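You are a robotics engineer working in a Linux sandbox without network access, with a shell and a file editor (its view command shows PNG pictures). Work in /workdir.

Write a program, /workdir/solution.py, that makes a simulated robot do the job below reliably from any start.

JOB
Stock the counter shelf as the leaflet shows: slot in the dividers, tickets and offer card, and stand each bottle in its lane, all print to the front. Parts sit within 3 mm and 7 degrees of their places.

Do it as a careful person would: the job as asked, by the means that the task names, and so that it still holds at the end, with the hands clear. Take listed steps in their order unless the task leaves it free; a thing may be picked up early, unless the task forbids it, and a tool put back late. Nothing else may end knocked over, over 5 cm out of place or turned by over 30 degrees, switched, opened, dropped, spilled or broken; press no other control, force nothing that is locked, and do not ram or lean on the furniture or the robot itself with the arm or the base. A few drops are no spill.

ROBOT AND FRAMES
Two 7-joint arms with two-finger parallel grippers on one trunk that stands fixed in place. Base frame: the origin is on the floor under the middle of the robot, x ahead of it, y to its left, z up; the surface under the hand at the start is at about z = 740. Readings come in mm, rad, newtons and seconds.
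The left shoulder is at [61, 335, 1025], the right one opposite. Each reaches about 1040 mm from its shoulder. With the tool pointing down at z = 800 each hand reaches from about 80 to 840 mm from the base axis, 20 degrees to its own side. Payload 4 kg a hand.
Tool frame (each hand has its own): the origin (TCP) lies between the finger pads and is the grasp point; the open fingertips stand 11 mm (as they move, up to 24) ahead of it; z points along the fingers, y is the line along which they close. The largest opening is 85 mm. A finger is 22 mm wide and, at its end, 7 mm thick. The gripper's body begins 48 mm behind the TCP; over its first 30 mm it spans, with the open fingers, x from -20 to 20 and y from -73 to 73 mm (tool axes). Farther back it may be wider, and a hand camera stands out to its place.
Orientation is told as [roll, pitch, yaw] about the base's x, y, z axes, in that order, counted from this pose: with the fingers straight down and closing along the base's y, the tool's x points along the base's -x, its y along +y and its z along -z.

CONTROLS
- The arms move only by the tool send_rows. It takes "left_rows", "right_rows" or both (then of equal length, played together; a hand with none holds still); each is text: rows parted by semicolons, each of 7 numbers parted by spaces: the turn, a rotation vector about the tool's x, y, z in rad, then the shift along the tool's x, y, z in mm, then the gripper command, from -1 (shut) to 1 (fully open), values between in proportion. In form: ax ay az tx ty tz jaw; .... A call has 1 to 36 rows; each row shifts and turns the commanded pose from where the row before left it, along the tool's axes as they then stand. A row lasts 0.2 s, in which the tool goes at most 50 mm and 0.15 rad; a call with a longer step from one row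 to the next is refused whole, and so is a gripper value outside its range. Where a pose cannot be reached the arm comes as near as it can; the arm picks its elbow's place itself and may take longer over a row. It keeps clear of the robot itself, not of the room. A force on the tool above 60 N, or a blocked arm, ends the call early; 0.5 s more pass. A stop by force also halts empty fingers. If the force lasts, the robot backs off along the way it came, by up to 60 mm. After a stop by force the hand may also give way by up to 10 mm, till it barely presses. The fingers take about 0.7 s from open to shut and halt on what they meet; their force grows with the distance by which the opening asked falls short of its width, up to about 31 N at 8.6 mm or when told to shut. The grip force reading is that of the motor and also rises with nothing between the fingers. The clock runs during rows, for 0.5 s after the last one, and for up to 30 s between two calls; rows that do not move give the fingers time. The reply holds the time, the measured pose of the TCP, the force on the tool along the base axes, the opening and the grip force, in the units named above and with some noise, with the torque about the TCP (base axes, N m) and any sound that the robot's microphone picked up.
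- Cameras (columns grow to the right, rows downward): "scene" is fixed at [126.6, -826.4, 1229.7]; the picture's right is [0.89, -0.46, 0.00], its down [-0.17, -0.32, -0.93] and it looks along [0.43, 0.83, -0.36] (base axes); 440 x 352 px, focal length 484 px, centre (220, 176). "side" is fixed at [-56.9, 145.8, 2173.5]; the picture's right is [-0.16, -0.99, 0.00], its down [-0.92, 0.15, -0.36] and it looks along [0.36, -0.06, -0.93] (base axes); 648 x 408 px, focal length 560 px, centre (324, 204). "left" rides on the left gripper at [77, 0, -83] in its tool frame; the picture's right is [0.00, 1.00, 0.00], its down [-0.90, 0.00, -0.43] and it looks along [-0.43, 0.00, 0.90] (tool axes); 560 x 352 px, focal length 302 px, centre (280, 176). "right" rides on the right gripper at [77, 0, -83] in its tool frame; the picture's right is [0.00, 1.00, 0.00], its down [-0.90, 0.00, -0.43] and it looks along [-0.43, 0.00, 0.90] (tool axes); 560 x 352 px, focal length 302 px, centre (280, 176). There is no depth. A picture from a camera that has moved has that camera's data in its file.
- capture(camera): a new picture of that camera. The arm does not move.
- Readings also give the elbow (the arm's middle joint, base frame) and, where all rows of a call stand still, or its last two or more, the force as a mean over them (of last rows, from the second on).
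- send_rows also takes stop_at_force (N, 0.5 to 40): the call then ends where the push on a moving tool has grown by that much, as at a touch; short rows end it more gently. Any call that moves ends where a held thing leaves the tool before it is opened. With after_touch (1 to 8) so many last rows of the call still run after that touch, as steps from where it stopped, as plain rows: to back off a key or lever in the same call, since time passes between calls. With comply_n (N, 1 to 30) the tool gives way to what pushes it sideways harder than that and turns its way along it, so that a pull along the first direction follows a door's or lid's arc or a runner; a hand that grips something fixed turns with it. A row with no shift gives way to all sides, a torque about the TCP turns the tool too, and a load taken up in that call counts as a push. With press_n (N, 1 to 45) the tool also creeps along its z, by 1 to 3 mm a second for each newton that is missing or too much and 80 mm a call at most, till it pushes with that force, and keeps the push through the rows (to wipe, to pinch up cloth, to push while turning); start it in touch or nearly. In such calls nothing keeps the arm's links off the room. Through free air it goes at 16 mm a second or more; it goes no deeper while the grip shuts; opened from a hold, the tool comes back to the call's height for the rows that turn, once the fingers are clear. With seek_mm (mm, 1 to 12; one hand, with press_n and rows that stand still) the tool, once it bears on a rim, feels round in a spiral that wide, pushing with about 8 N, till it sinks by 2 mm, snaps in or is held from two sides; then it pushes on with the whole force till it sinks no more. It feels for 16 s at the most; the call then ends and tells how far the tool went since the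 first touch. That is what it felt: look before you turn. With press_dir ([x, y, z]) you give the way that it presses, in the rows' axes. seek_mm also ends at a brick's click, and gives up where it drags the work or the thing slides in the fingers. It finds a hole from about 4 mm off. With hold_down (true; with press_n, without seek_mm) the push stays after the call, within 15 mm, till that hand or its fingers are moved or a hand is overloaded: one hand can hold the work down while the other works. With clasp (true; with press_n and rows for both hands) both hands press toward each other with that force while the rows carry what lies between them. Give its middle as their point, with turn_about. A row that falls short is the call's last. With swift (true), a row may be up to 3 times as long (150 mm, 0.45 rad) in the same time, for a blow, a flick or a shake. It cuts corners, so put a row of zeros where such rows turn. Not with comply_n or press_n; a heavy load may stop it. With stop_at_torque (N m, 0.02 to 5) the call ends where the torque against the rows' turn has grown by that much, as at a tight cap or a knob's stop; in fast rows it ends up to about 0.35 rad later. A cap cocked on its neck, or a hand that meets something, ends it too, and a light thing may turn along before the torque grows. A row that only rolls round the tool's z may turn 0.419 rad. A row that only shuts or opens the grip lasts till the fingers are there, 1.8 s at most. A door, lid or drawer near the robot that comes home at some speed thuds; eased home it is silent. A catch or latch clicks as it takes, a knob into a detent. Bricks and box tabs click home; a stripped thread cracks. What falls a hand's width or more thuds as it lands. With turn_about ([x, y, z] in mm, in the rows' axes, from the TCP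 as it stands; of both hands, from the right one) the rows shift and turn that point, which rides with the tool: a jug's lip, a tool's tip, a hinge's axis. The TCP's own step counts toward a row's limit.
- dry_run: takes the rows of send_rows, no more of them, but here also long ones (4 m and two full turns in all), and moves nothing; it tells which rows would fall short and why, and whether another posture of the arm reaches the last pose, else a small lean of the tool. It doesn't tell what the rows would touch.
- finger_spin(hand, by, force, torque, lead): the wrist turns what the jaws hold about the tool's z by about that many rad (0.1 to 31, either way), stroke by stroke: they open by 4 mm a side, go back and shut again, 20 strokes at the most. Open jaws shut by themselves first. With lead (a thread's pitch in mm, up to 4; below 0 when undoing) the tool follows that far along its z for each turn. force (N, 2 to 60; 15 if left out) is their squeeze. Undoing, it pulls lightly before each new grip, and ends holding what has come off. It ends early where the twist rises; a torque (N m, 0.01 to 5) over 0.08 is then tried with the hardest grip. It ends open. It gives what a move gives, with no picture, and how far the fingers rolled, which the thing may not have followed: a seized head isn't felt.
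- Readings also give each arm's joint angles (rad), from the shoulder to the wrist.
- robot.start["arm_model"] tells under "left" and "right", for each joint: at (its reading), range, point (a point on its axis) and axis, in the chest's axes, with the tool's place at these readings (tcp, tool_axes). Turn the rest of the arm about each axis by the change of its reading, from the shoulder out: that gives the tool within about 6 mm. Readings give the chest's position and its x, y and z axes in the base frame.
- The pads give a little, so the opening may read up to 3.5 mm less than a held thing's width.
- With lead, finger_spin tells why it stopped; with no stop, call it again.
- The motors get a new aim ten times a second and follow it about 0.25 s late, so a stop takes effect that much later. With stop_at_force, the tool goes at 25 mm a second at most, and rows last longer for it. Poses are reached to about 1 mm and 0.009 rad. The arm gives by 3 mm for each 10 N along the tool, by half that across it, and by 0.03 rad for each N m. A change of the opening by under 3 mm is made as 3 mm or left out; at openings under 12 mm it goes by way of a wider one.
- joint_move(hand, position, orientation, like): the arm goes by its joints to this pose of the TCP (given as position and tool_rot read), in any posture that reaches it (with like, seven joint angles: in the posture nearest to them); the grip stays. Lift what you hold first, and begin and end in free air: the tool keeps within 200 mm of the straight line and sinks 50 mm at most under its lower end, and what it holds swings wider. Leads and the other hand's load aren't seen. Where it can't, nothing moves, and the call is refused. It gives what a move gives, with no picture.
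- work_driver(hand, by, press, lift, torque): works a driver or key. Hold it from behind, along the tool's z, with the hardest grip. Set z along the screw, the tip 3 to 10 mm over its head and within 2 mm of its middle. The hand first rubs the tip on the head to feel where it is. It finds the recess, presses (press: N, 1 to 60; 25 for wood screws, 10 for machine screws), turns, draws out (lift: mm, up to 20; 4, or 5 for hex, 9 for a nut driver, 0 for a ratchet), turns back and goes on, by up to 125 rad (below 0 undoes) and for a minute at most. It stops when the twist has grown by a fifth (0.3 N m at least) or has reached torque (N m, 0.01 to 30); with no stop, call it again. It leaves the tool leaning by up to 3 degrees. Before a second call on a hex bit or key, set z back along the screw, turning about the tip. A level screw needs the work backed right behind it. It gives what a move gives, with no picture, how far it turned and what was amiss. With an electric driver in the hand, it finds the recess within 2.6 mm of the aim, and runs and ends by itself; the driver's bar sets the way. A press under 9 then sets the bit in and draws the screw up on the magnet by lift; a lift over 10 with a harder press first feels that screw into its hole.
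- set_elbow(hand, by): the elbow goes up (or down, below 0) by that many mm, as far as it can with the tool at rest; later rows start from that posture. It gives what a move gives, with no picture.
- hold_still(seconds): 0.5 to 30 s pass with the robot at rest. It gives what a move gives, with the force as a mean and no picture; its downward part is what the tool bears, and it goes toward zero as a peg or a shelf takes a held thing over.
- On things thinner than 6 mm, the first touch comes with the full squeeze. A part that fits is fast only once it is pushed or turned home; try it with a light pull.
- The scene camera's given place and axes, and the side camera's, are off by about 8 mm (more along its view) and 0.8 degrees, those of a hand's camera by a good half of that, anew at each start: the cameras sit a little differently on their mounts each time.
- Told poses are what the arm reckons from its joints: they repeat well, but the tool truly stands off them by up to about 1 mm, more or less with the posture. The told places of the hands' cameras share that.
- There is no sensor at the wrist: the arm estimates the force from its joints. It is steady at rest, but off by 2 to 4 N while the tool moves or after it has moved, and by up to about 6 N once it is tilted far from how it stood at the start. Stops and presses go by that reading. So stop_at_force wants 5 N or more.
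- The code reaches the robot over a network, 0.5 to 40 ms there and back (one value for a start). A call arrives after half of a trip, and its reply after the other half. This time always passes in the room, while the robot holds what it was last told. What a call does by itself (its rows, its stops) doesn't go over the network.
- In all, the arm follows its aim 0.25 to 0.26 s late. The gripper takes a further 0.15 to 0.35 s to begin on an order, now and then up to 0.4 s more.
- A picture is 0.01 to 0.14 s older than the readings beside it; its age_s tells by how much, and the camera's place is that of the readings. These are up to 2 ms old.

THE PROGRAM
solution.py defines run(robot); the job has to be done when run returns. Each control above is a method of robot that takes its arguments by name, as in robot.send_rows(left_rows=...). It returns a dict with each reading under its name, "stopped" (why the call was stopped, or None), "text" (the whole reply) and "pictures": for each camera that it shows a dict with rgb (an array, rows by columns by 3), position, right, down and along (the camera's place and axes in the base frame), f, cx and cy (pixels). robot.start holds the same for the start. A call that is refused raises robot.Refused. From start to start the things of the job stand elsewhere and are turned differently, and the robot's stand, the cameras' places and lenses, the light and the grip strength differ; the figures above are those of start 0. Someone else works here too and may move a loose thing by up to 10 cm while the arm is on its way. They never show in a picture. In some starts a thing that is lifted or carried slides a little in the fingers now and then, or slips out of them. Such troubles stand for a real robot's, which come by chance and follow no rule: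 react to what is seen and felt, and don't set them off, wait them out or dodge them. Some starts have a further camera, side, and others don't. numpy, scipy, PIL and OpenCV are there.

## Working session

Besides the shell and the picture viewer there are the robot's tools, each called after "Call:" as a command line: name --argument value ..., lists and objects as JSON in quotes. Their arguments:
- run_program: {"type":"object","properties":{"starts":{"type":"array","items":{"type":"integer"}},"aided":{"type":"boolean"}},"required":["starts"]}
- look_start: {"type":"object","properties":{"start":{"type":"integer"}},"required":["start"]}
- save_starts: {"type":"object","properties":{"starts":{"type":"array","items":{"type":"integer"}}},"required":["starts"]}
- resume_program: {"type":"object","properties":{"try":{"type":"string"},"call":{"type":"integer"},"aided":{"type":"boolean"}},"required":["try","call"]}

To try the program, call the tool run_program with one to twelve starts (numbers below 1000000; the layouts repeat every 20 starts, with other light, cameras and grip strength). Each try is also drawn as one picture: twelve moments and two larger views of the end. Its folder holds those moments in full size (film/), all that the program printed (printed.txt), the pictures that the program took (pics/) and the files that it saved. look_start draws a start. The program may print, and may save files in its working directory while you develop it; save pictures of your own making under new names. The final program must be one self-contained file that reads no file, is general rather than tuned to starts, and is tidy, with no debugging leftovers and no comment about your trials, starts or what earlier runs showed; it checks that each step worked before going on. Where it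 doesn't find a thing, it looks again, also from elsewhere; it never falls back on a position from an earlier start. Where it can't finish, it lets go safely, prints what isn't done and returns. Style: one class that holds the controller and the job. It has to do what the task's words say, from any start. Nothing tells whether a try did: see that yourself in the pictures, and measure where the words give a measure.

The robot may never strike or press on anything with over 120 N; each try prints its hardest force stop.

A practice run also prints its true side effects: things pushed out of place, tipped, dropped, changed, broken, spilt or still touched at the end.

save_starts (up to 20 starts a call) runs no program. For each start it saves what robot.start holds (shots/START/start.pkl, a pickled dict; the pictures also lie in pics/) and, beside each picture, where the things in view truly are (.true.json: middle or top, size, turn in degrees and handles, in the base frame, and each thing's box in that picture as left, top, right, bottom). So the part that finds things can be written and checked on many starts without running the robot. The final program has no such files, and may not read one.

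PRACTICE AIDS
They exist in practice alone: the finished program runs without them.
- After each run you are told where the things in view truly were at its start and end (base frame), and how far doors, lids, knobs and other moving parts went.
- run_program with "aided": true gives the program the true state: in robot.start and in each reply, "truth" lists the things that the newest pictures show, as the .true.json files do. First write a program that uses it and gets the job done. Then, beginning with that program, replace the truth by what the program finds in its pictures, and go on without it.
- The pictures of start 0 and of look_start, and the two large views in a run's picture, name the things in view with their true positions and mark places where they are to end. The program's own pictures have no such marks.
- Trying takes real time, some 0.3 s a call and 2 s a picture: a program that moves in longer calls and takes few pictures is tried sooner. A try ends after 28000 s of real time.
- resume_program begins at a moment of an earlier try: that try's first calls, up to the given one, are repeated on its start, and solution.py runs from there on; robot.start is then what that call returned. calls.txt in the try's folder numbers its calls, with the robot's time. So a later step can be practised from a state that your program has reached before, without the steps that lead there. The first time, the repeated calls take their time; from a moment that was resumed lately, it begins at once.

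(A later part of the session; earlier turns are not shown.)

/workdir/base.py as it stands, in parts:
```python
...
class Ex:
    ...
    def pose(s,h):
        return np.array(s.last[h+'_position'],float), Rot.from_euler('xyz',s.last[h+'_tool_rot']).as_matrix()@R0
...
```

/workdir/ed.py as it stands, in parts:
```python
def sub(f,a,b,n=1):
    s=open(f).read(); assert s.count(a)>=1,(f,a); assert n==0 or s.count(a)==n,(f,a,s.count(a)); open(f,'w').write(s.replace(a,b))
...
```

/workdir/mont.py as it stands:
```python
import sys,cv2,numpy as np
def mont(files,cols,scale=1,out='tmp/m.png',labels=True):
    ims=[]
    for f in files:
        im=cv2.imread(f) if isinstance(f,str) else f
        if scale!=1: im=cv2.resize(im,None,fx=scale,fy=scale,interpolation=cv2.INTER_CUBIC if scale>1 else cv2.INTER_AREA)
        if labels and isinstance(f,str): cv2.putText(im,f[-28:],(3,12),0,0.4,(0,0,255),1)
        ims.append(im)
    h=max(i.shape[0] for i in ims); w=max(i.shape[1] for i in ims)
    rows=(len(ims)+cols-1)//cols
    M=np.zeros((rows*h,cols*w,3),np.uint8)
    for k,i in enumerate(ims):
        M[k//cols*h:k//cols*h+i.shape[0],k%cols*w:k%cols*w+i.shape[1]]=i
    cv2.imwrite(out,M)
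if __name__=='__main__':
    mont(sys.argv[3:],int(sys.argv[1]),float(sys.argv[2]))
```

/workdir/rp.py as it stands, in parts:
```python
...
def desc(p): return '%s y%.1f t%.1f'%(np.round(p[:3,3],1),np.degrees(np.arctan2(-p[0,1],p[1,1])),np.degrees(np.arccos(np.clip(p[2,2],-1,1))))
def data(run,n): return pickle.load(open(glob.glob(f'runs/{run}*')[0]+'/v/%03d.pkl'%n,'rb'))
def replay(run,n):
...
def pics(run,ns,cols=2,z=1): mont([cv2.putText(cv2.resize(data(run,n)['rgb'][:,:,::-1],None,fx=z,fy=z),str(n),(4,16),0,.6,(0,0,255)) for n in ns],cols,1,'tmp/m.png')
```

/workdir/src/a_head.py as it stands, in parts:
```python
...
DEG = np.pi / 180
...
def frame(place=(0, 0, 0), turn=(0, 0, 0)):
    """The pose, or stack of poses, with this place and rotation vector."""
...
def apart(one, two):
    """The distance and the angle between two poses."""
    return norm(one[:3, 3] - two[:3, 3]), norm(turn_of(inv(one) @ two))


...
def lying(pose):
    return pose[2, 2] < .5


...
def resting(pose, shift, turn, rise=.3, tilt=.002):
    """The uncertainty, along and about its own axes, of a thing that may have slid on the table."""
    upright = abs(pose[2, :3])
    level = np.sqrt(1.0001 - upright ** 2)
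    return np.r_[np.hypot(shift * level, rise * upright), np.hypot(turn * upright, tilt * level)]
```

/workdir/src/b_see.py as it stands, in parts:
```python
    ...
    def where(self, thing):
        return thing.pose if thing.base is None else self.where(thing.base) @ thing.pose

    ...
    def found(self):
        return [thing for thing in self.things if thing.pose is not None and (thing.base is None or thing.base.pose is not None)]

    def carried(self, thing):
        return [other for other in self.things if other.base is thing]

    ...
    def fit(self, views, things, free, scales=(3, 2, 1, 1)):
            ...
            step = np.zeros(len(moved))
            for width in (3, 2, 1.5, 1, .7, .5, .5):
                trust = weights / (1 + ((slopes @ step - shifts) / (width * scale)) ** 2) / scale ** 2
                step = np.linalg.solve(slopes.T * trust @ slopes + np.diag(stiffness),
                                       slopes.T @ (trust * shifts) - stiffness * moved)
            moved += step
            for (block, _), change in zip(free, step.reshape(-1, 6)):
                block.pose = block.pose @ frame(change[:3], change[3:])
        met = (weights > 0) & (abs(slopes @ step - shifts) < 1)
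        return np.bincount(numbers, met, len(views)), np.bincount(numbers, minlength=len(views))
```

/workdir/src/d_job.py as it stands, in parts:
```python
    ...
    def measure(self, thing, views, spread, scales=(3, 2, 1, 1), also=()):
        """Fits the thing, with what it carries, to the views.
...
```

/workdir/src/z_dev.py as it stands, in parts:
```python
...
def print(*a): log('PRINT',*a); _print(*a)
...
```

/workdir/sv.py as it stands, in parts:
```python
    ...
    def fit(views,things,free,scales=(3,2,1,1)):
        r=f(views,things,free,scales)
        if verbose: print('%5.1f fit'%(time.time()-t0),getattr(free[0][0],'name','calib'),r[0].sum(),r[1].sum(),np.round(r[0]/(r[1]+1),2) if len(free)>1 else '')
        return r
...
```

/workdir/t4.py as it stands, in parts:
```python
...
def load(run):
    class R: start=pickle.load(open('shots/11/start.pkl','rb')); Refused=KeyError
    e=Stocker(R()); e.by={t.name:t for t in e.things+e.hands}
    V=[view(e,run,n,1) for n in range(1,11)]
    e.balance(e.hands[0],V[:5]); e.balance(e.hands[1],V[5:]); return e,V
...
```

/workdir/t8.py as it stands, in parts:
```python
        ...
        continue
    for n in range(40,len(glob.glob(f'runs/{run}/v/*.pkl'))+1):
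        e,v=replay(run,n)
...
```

```bash
cd /workdir && cat ed.py sv.py && python - <<'E'
from ed import *
sub(B,'''        met = (weights > 0) & (abs(slopes @ step - shifts) < 1)
''','''        met = (weights > 0) & (abs(slopes @ step - shifts) < 1)
        self.dbg = slopes, met, stiffness
''')
E
cat > t11.py <<'E'
from rp import *
from scipy.linalg import eigvalsh
import random
def back(e,cols):
    s,m,st=e.dbg; own=s[:,cols]; pr=np.diag(st[cols])*4
    return eigvalsh(own.T*m@own+pr,own.T@own+pr)[0]
random.seed(1)
run=sys.argv[1]
files=sorted(glob.glob(glob.glob(f'runs/{run}*')[0]+'/v/*.pkl'))[10:]
for f in random.sample(files,min(len(files),int(sys.argv[2]))):
    n=int(f[-7:-4]); e,v=replay(run,n)
    for st in (e.shelf,e.rack):
        if st.pose is None: continue
        p0=st.pose.copy(); sp=resting(p0,3,.02,.7,.003)
        m,t=e.fit([v],[st]+e.carried(st),[(st,sp)])
        if t.sum()<300: st.pose=p0; continue
        p1=st.pose.copy(); o=['%s %3d %s %.2f/%4d b2 %.2f b3 %.2f b6 %.2f |'%(run[-2:],n,st.name[:4],m.sum()/t.sum(),t.sum(),back(e,[0,1]),back(e,[0,1,2]),back(e,list(range(6))))]
        for d in ((0,12,0),(0,-25,0),(0,68.2,0),(12,0,0)):
            st.pose=p1@frame(d); m,t=e.fit([v],[st]+e.carried(st),[(st,sp)])
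            o.append('%3.0f %.2f b %.2f %.2f|'%(apart(st.pose,p1)[0],m.sum()/max(t.sum(),1),back(e,[0,1]),back(e,list(range(6)))))
        st.pose=p1; print(*o)
E
export OMP_NUM_THREADS=1 OPENBLAS_NUM_THREADS=1; (python t11.py 011_start20 16 > tmp/a.txt &  python t11.py 013_start21 10 > tmp/b.txt; wait); cat tmp/a.txt tmp/b.txt
```

```text
def sub(f,a,b,n=1):
    s=open(f).read(); assert s.count(a)>=1,(f,a); assert n==0 or s.count(a)==n,(f,a,s.count(a)); open(f,'w').write(s.replace(a,b))
def swap(f,start,end,new):
    s=open(f).read(); i=s.index(start); k=s.index(end,i+1) if end else len(s); open(f,'w').write(s[:i]+new+s[k:])
A='src/a_head.py'; B='src/b_see.py'; I='src/b_init.py'; C='src/c_move.py'; D='src/d_job.py'; Z='src/z_dev.py'
"offline survey on saved views"
from rp import *
def survey(run,verbose=True,first=1):
    class R: start=pickle.load(open('shots/11/start.pkl','rb')); Refused=KeyError
    e=Stocker(R()); e.by={t.name:t for t in e.things+e.hands}; n=[first-1]; e.views=[]
    def vf(hand,*a,**k):
        n[0]+=1; v=view(e,run,n[0],first); e.views.append(v); return v
    e.view_from=vf; t0=time.time(); f=e.fit; s=e.search
    def fit(views,things,free,scales=(3,2,1,1)):
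        r=f(views,things,free,scales)
        if verbose: print('%5.1f fit'%(time.time()-t0),getattr(free[0][0],'name','calib'),r[0].sum(),r[1].sum(),np.round(r[0]/(r[1]+1),2) if len(free)>1 else '')
        return r
    def search(t,*a):
        r=s(t,*a)
        if verbose: print('%5.1f search'%(time.time()-t0),t.name,np.round(r[1][:4]*100),desc(r[0][0]) if len(r[0]) else '')
        return r
    e.fit=fit; e.search=search; e.recount=lambda *a:0; e.survey(0); e.time=time.time()-t0
    return e
if __name__=='__main__':
    e=survey(sys.argv[1])
    for t in e.things: print(t.name,t.pose is not None and desc(e.where(t)))
20  15 rack 0.82/1227 b2 0.78 b3 0.62 b6 0.60 |  11 0.66 b 0.09 0.09|  21 0.57 b 0.14 0.13|  69 0.33 b 0.11 0.11|   9 0.14 b 0.11 0.04|
20  13 shel 0.89/ 687 b2 0.82 b3 0.69 b6 0.68 |  10 0.65 b 0.06 0.05|  24 0.66 b 0.07 0.07|  68 0.65 b 0.40 0.12|  14 0.17 b 0.16 0.08|
20  19 rack 0.87/ 724 b2 0.86 b3 0.83 b6 0.79 |   7 0.60 b 0.17 0.16|  19 0.49 b 0.04 0.04|  66 0.21 b 0.06 0.06|  11 0.22 b 0.11 0.07|
20  14 shel 0.82/ 766 b2 0.80 b3 0.80 b6 0.74 |   6 0.58 b 0.11 0.09|  25 0.52 b 0.02 0.02|  68 0.56 b 0.12 0.04|   7 0.37 b 0.41 0.21|
20  14 rack 0.90/ 646 b2 0.84 b3 0.83 b6 0.81 |   7 0.68 b 0.07 0.07|  25 0.44 b 0.03 0.03|  66 0.31 b 0.06 0.06|  12 0.08 b 0.06 0.05|
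20  18 shel 0.88/ 903 b2 0.85 b3 0.84 b6 0.70 |   9 0.61 b 0.03 0.03|  24 0.58 b 0.01 0.01|  68 0.66 b 0.26 0.17|   7 0.36 b 0.34 0.21|
20  18 rack 0.90/ 877 b2 0.71 b3 0.69 b6 0.69 |  12 0.65 b 0.02 0.02|  25 0.56 b 0.06 0.06|  66 0.31 b 0.06 0.05|  10 0.11 b 0.09 0.07|
20  23 rack 0.71/ 643 b2 0.67 b3 0.61 b6 0.53 |  12 0.54 b 0.12 0.12|  23 0.54 b 0.13 0.13|  65 0.33 b 0.13 0.13|   8 0.15 b 0.12 0.08|
20  25 shel 0.77/ 750 b2 0.70 b3 0.70 b6 0.62 |   9 0.40 b 0.07 0.07|  27 0.34 b 0.02 0.02|  68 0.73 b 0.74 0.41|   7 0.42 b 0.16 0.12|
20  24 shel 0.85/1349 b2 0.84 b3 0.79 b6 0.59 |   0 0.86 b 0.85 0.60|  23 0.49 b 0.04 0.03|  68 0.62 b 0.52 0.33|   7 0.44 b 0.31 0.24|
20  21 shel 0.91/1231 b2 0.90 b3 0.86 b6 0.79 |   9 0.59 b 0.06 0.05|  27 0.54 b 0.02 0.02|  68 0.80 b 0.65 0.23|   7 0.44 b 0.34 0.31|
20  21 rack 0.91/ 370 b2 0.70 b3 0.64 b6 0.55 |   9 0.63 b 0.05 0.05|  24 0.50 b 0.16 0.13|  66 0.31 b 0.10 0.09|   1 0.90 b 0.72 0.55|
20  17 shel 0.90/1030 b2 0.92 b3 0.74 b6 0.74 |  14 0.59 b 0.05 0.05|  26 0.59 b 0.02 0.02|  68 0.68 b 0.21 0.12|  14 0.25 b 0.16 0.08|
20  26 shel 0.89/ 916 b2 0.90 b3 0.88 b6 0.78 |   9 0.58 b 0.17 0.17|  27 0.47 b 0.04 0.03|  68 0.74 b 0.55 0.24|   7 0.46 b 0.43 0.29|
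20  26 rack 0.80/ 475 b2 0.80 b3 0.78 b6 0.70 |   2 0.67 b 0.17 0.13|  23 0.56 b 0.02 0.02|  70 0.33 b 0.08 0.08|   9 0.29 b 0.26 0.18|
20  12 shel 0.94/1401 b2 0.75 b3 0.75 b6 0.72 |  12 0.76 b 0.08 0.08|  23 0.72 b 0.02 0.02|  68 0.69 b 0.23 0.21|   7 0.39 b 0.25 0.23|
20  12 rack 0.84/ 636 b2 0.60 b3 0.55 b6 0.54 |  12 0.65 b 0.18 0.18|  19 0.56 b 0.06 0.06|  67 0.42 b 0.14 0.13|   0 0.85 b 0.60 0.58|
20  27 rack 0.79/ 774 b2 0.61 b3 0.61 b6 0.57 |   9 0.66 b 0.07 0.07|  26 0.39 b 0.10 0.10|  68 0.19 b 0.04 0.04|  10 0.13 b 0.05 0.04|
20  11 rack 0.87/1305 b2 0.85 b3 0.74 b6 0.72 |   7 0.73 b 0.14 0.14|  25 0.58 b 0.13 0.13|  68 0.38 b 0.15 0.14|  10 0.13 b 0.11 0.06|
20  20 shel 0.96/1549 b2 0.93 b3 0.92 b6 0.89 |  12 0.66 b 0.10 0.10|  25 0.60 b 0.01 0.01|  68 0.62 b 0.35 0.16|   7 0.47 b 0.43 0.35|
20  20 rack 0.94/ 619 b2 0.81 b3 0.79 b6 0.78 |   0 0.94 b 0.85 0.84|  18 0.55 b 0.11 0.10|  69 0.39 b 0.10 0.09|   0 0.94 b 0.83 0.82|
20  29 shel 0.81/ 602 b2 0.76 b3 0.66 b6 0.60 |  12 0.27 b 0.05 0.05|  25 0.30 b 0.09 0.07|  68 0.43 b 0.22 0.10|   7 0.43 b 0.20 0.15|
21  19 shel 0.93/ 642 b2 0.83 b3 0.83 b6 0.82 |  12 0.83 b 0.12 0.11|  24 0.70 b 0.06 0.06|  68 0.88 b 0.71 0.65|   7 0.49 b 0.23 0.23|
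21  19 rack 0.88/ 996 b2 0.72 b3 0.72 b6 0.71 |   0 0.87 b 0.66 0.65|  29 0.51 b 0.06 0.06|  67 0.36 b 0.03 0.03|   0 0.87 b 0.73 0.72|
21  38 shel 0.93/1158 b2 0.90 b3 0.90 b6 0.85 |   0 0.93 b 0.88 0.83|  23 0.54 b 0.08 0.07|  68 0.66 b 0.40 0.38|   0 0.93 b 0.91 0.86|
21  36 shel 0.92/1018 b2 0.89 b3 0.89 b6 0.86 |   0 0.92 b 0.89 0.87|  22 0.42 b 0.11 0.11|  68 0.55 b 0.46 0.19|   0 0.91 b 0.88 0.84|
21  36 rack 0.76/ 377 b2 0.69 b3 0.66 b6 0.53 |   8 0.55 b 0.09 0.09|  28 0.45 b 0.22 0.20|  68 0.29 b 0.21 0.12|  13 0.11 b 0.10 0.08|
21  35 shel 0.95/ 916 b2 0.91 b3 0.91 b6 0.91 |   0 0.95 b 0.91 0.90|  22 0.45 b 0.09 0.09|  68 0.57 b 0.44 0.34|   0 0.95 b 0.91 0.90|
21  13 shel 0.92/ 442 b2 0.72 b3 0.72 b6 0.69 |  10 0.83 b 0.25 0.23|  26 0.69 b 0.07 0.07|  68 0.87 b 0.57 0.55|   7 0.49 b 0.19 0.18|
21  13 rack 0.92/ 640 b2 0.85 b3 0.85 b6 0.85 |   0 0.91 b 0.84 0.84|  31 0.45 b 0.14 0.14|  69 0.30 b 0.03 0.03|   0 0.91 b 0.84 0.84|
21  42 rack 0.90/ 531 b2 0.81 b3 0.81 b6 0.76 |   6 0.68 b 0.19 0.16|  22 0.68 b 0.06 0.06|  68 0.36 b 0.05 0.04|   0 0.89 b 0.81 0.78|
21  26 shel 0.85/1154 b2 0.79 b3 0.79 b6 0.67 |   7 0.66 b 0.09 0.09|  24 0.58 b 0.13 0.12|  68 0.50 b 0.30 0.19|   1 0.54 b 0.32 0.04|
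21  26 rack 0.81/ 797 b2 0.67 b3 0.67 b6 0.65 |   0 0.81 b 0.69 0.67|  24 0.52 b 0.08 0.07|  69 0.35 b 0.12 0.12|   0 0.81 b 0.65 0.63|
21  25 shel 0.77/1464 b2 0.73 b3 0.73 b6 0.54 |   7 0.54 b 0.05 0.04|  24 0.46 b 0.04 0.04|  68 0.49 b 0.42 0.25|   7 0.23 b 0.17 0.09|
21  25 rack 0.79/ 449 b2 0.46 b3 0.46 b6 0.44 |  11 0.64 b 0.06 0.06|  22 0.61 b 0.13 0.13|  66 0.45 b 0.06 0.06|  13 0.10 b 0.08 0.07|
```

```bash
cd /workdir && cat > t12.py <<'E'
from rp import *
from scipy.linalg import eigvalsh
import random
def back(e,cols,k=4):
    s,m,st=e.dbg; own=s[:,cols]; pr=np.diag(st[cols])*k
    return eigvalsh(own.T*m@own+pr,own.T@own+pr)[0]
random.seed(1)
run=sys.argv[1]
files=sorted(glob.glob(glob.glob(f'runs/{run}*')[0]+'/v/*.pkl'))[10:]
for f in random.sample(files,min(len(files),int(sys.argv[2]))):
    n=int(f[-7:-4]); e,v=replay(run,n)
    for st in (e.shelf,e.rack):
        p0=st.pose; 
        if not e.measure(st,[v],resting(p0,3,.02,.7,.003)): st.pose=p0
    parts=[t for t in e.found() if t.kind=='bottle']
    parts.sort(key=lambda t:norm(e.where(t)[:3,3]-e.hand.pose[:3,3]))
    for b in parts[:2]:
        held=b is e.hand.load
        p0=b.pose.copy(); sp=np.array([1.5, 1.5, 3, .04, .04, .1]) if held else resting(e.where(b),3,.1,.7,.003)
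        m,t=e.fit([v],[b],[(b,sp)])
        if t.sum()<60: b.pose=p0; continue
        p1=b.pose.copy(); A=list(range(6)); o=['%s %3d %s%s %.2f/%4d b3 %.2f b6 %.2f |'%(run[-2:],n,b.name[:3],'H' if held else 'L' if lying(e.where(b)) else 'S',m.sum()/t.sum(),t.sum(),back(e,[0,1,2]),back(e,A))]
        for d,r in (((0,12,0),0),((12,0,0),0),((0,0,12),0),((0,0,0),.7)):
            b.pose=p1@frame(d,(0,0,r)); m,t=e.fit([v],[b],[(b,sp)]); a=apart(b.pose,p1)
            o.append('%2.0f %2.0f %.2f b %.2f|'%(a[0],a[1]/DEG,m.sum()/max(t.sum(),1),back(e,A)))
        b.pose=p1; print(*o)
E
export OMP_NUM_THREADS=1 OPENBLAS_NUM_THREADS=1; ls runs/011_start11/v | wc -l; (python t12.py 012_start20 12 > tmp/a.txt &  python t12.py 013_start21 12 > tmp/b.txt; wait); cat tmp/a.txt tmp/b.txt
```

```text
53
20  19 redS 0.97/ 259 b3 0.95 b6 0.90 |  2  2 0.44 b 0.03| 10  3 0.13 b 0.09| 11  1 0.58 b 0.30|  0 31 0.42 b 0.10|
20  19 redL 0.93/ 300 b3 0.88 b6 0.84 |  4  6 0.31 b 0.05| 12  1 0.59 b 0.52|  8  0 0.32 b 0.02|  0 40 0.31 b 0.08|
20  15 redH 0.83/ 356 b3 0.53 b6 0.42 | 11  8 0.36 b 0.11|  4  3 0.77 b 0.30| 11  2 0.41 b 0.12|  2  3 0.74 b 0.22|
20  27 redH 0.85/ 401 b3 0.78 b6 0.54 | 11  8 0.25 b 0.05|  3  2 0.79 b 0.40| 11  1 0.36 b 0.09|  1 17 0.36 b 0.03|
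20  18 redS 0.84/ 212 b3 0.77 b6 0.69 |  5  5 0.25 b 0.03|  0  0 0.85 b 0.72| 12  1 0.41 b 0.22|  0 39 0.45 b 0.16|
20  18 redL 0.82/ 292 b3 0.75 b6 0.66 |  0  0 0.85 b 0.77| 12  1 0.59 b 0.43| 11  0 0.37 b 0.19|  0 40 0.28 b 0.17|
20  26 redH 0.87/ 396 b3 0.71 b6 0.50 | 10  7 0.27 b 0.06|  4  3 0.81 b 0.36| 11  1 0.38 b 0.10|  2 18 0.41 b 0.04|
20  35 redS 0.92/ 136 b3 0.89 b6 0.81 | 13  0 0.04 b 0.01| 11  1 0.13 b 0.09| 12  4 0.35 b 0.17|  0 32 0.61 b 0.24|
20  35 redS 0.84/ 208 b3 0.83 b6 0.71 | 10  8 0.13 b 0.02| 10  0 0.25 b 0.09| 11  0 0.50 b 0.34|  0 35 0.48 b 0.12|
20  25 redH 0.86/ 395 b3 0.61 b6 0.49 | 10  7 0.26 b 0.05|  4  2 0.82 b 0.36| 11  1 0.40 b 0.11|  1 14 0.48 b 0.06|
20  41 redH 0.81/  88 b3 0.66 b6 0.24 | 11  8 0.40 b 0.03| 15  0 0.18 b 0.01| 11  2 0.29 b 0.00|  0 40 0.53 b 0.10|
20  31 redH 0.77/ 404 b3 0.70 b6 0.46 | 11 10 0.16 b 0.00|  3  2 0.73 b 0.39| 11  1 0.35 b 0.10|  0  7 0.51 b 0.09|
20  31 redS 0.77/ 102 b3 0.77 b6 0.66 |  7  7 0.31 b 0.05| 10  2 0.44 b 0.22| 12  1 0.85 b 0.76|  0 36 0.48 b 0.25|
20  23 redL 0.80/ 419 b3 0.66 b6 0.63 | 12  1 0.36 b 0.11|  9  0 0.42 b 0.11| 10  0 0.36 b 0.18|  0 40 0.27 b 0.10|
20  17 redH 0.88/ 382 b3 0.74 b6 0.68 | 11  8 0.24 b 0.04|  1  1 0.88 b 0.60| 11  2 0.38 b 0.09|  1 10 0.62 b 0.08|
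20  14 redH 0.83/ 383 b3 0.55 b6 0.42 |  9  9 0.32 b 0.08|  3  3 0.74 b 0.33| 11  2 0.39 b 0.16|  1  2 0.81 b 0.37|
20  14 redL 0.90/ 211 b3 0.84 b6 0.84 | 11  1 0.50 b 0.17| 11  0 0.73 b 0.70|  0  0 0.90 b 0.84|  1 40 0.41 b 0.18|
21  19 redH 0.90/ 438 b3 0.58 b6 0.47 |  8  8 0.28 b 0.01| 15  3 0.24 b 0.04|  9  1 0.31 b 0.05|  3 18 0.38 b 0.06|
21  29 redL 0.82/ 472 b3 0.68 b6 0.63 |  7  2 0.31 b 0.03|  7  1 0.29 b 0.11| 10  0 0.32 b 0.16|  2 40 0.35 b 0.15|
21  29 redL 0.87/ 453 b3 0.75 b6 0.71 |  9  1 0.34 b 0.03| 10  2 0.22 b 0.09| 11  0 0.27 b 0.11|  1 40 0.26 b 0.02|
21  38 redH 0.11/ 369 b3 0.01 b6 0.01 | 12  5 0.08 b 0.01| 11  7 0.12 b 0.02| 11  2 0.03 b 0.01|  1 39 0.11 b 0.01|
21  38 redS 0.92/ 247 b3 0.89 b6 0.80 |  0  0 0.92 b 0.80|  1  0 0.90 b 0.76| 14  1 0.64 b 0.40|  0  1 0.90 b 0.76|
21  36 redH 0.18/ 369 b3 0.04 b6 0.04 | 11  2 0.15 b 0.02| 12  1 0.05 b 0.00| 11  1 0.02 b 0.00|  1 39 0.09 b 0.02|
21  36 redS 0.88/ 208 b3 0.85 b6 0.78 |  0  0 0.89 b 0.79|  1  0 0.89 b 0.77| 14  2 0.62 b 0.46|  0  1 0.90 b 0.81|
21  35 redH 0.07/ 363 b3 0.02 b6 0.01 | 12  1 0.07 b 0.00| 13  2 0.08 b 0.01| 12  4 0.06 b 0.02|  1 39 0.04 b 0.02|
21  35 redS 0.89/  90 b3 0.85 b6 0.81 | 10  1 0.08 b 0.02|  1  2 0.91 b 0.84| 16  8 0.83 b 0.75|  0 35 0.48 b 0.18|
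21  13 redH 0.89/ 440 b3 0.56 b6 0.52 |  8  7 0.32 b 0.04| 16  3 0.29 b 0.08| 10  2 0.36 b 0.10|  2 21 0.34 b 0.06|
21  42 redH 0.09/ 378 b3 0.02 b6 0.02 | 11  2 0.07 b 0.02| 14  5 0.13 b 0.02| 11  2 0.14 b 0.01|  1 44 0.15 b 0.05|
21  42 redL 0.55/  73 b3 0.28 b6 0.27 | 11  2 0.44 b 0.31| 12  1 0.60 b 0.27| 12  3 0.13 b 0.04|  1 40 0.26 b 0.20|
21  14 redH 0.93/ 478 b3 0.67 b6 0.56 | 10 10 0.30 b 0.04| 10  4 0.31 b 0.07| 10  1 0.36 b 0.07|  3 30 0.44 b 0.08|
21  26 redH 0.85/ 169 b3 0.53 b6 0.51 | 10  8 0.33 b 0.02| 14  1 0.32 b 0.09|  8  1 0.71 b 0.07|  0 38 0.35 b 0.06|
21  26 redS 0.84/ 101 b3 0.83 b6 0.71 |  4  3 0.35 b 0.08|  8  6 0.29 b 0.23| 12  1 0.78 b 0.69|  0 41 0.55 b 0.27|
21  25 redS 0.88/ 180 b3 0.90 b6 0.80 |  9 10 0.21 b 0.02| 10  5 0.17 b 0.10| 12  0 0.57 b 0.35|  0 34 0.53 b 0.13|
21  25 redS 0.71/ 128 b3 0.74 b6 0.61 |  1  0 0.61 b 0.44|  9  8 0.20 b 0.08| 13  1 0.59 b 0.31|  0 40 0.39 b 0.10|
21  34 redH 0.15/ 365 b3 0.03 b6 0.02 | 14 14 0.18 b 0.02| 12 12 0.18 b 0.02| 12  1 0.03 b 0.00|  1 42 0.19 b 0.03|
21  31 redH 0.08/ 363 b3 0.04 b6 0.03 | 12  3 0.09 b 0.03| 13  2 0.11 b 0.02| 12  3 0.05 b 0.02|  2 44 0.12 b 0.06|
21  31 redS 0.93/ 115 b3 0.92 b6 0.88 | 10  5 0.13 b 0.02|  1  0 0.92 b 0.85| 14  0 0.56 b 0.39|  0 15 0.69 b 0.18|
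```

```bash
cd /workdir && python - <<'E'
from rp import *
pics('013_start24',[3,4,5,8,9,10],cols=2)
E
```

```text
(no output)
```

View /workdir/tmp/m.png

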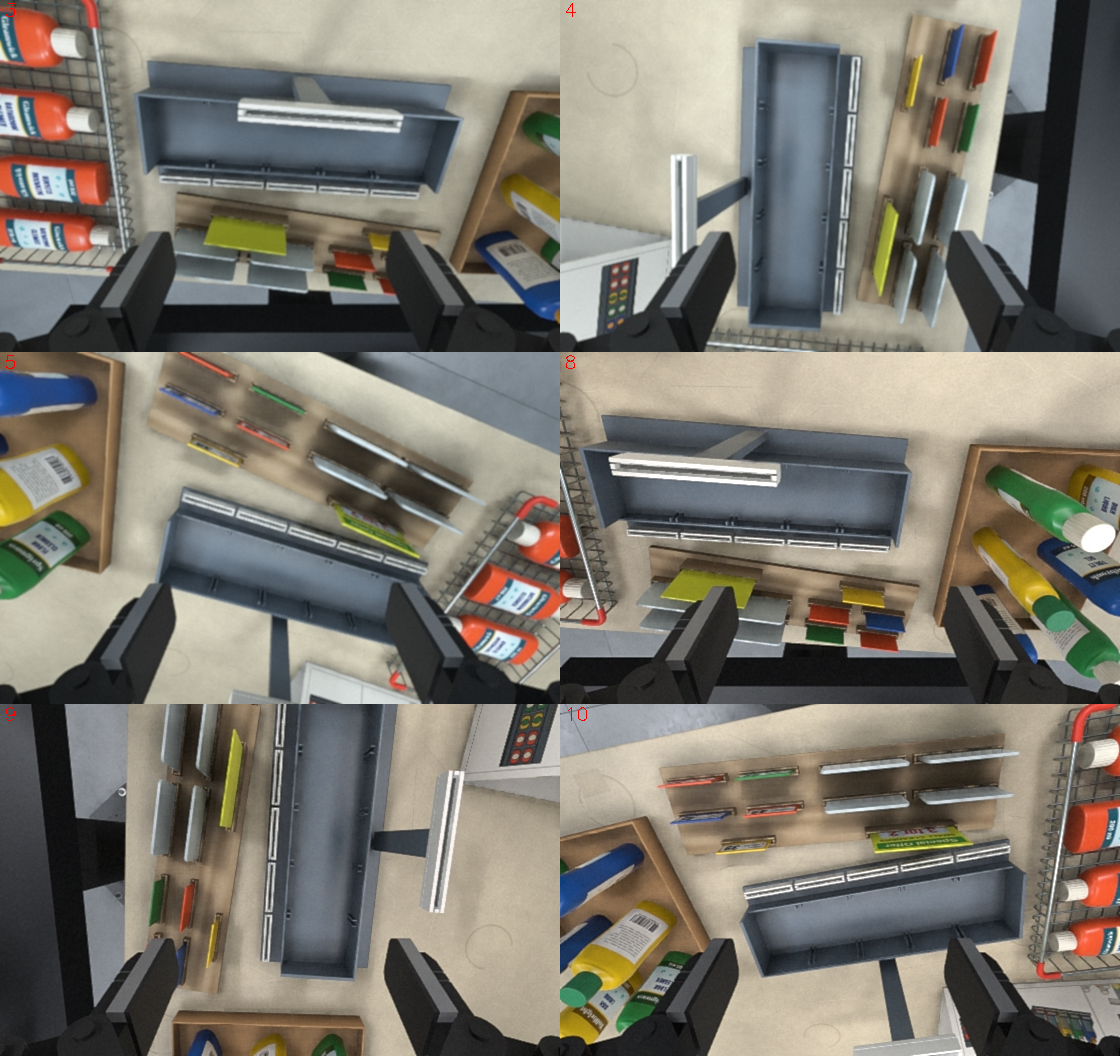

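```bash
cd /workdir && python - <<'E'
import json,glob
for s in (1,4,11):
    for f in sorted(glob.glob(f'shots/{s}/pics/*.true.json'))[:4]:
        d=json.load(open(f)); d=d if isinstance(d,list) else d.get('things',d)
        for t in d:
            if any(k in t['name'] for k in('basket','tray')) : print(s,f[-18:],{k:v for k,v in t.items() if k!='box'})
E
python - <<'E'
from rp import *
pics('013_start24',[1,2],cols=2,z=1.6)
E
cat NOTES* | head -60
```

```text
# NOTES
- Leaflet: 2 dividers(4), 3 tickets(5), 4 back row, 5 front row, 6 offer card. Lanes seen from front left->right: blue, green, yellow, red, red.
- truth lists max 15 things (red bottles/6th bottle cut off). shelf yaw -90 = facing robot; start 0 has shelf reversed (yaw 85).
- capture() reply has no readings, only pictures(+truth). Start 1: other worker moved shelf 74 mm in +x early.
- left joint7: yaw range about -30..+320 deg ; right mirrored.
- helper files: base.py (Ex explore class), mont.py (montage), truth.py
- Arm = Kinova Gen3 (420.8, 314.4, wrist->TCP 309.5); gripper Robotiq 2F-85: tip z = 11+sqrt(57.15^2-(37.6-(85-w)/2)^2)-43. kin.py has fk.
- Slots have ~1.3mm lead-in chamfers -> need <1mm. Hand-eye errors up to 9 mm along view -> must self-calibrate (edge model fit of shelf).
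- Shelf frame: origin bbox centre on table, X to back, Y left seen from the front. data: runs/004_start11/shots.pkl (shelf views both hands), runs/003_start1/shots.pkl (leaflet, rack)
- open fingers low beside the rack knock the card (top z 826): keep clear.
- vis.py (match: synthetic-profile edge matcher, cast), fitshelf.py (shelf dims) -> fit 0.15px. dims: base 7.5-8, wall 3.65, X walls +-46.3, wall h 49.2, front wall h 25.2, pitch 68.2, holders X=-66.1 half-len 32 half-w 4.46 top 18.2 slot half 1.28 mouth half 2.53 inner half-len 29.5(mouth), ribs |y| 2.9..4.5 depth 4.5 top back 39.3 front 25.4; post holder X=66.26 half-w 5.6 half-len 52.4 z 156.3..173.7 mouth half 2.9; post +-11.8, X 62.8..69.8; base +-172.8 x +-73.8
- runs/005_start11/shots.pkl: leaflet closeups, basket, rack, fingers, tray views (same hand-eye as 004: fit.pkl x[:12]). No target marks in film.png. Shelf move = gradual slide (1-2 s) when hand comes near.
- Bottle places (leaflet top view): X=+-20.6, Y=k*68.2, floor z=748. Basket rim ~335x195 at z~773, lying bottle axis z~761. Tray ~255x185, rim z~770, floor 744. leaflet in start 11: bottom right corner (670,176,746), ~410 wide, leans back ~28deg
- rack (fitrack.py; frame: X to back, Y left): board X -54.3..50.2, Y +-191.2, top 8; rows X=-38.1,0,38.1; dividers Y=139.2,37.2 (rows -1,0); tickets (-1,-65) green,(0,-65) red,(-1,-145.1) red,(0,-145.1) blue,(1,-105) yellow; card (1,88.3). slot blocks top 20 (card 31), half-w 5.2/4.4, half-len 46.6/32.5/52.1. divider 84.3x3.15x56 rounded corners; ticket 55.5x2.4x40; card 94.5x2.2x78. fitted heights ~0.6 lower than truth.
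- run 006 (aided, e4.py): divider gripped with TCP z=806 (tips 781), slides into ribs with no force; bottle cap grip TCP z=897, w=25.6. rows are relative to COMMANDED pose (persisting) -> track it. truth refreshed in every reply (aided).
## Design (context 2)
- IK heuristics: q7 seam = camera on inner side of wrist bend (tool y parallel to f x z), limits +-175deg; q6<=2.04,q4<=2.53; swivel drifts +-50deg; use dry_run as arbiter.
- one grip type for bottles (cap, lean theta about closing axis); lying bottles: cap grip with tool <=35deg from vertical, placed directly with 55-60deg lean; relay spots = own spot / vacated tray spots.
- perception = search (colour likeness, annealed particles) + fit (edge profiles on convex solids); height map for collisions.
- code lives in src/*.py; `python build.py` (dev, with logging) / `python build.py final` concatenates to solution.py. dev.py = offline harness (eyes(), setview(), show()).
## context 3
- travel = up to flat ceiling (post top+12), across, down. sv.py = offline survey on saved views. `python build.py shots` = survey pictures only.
```

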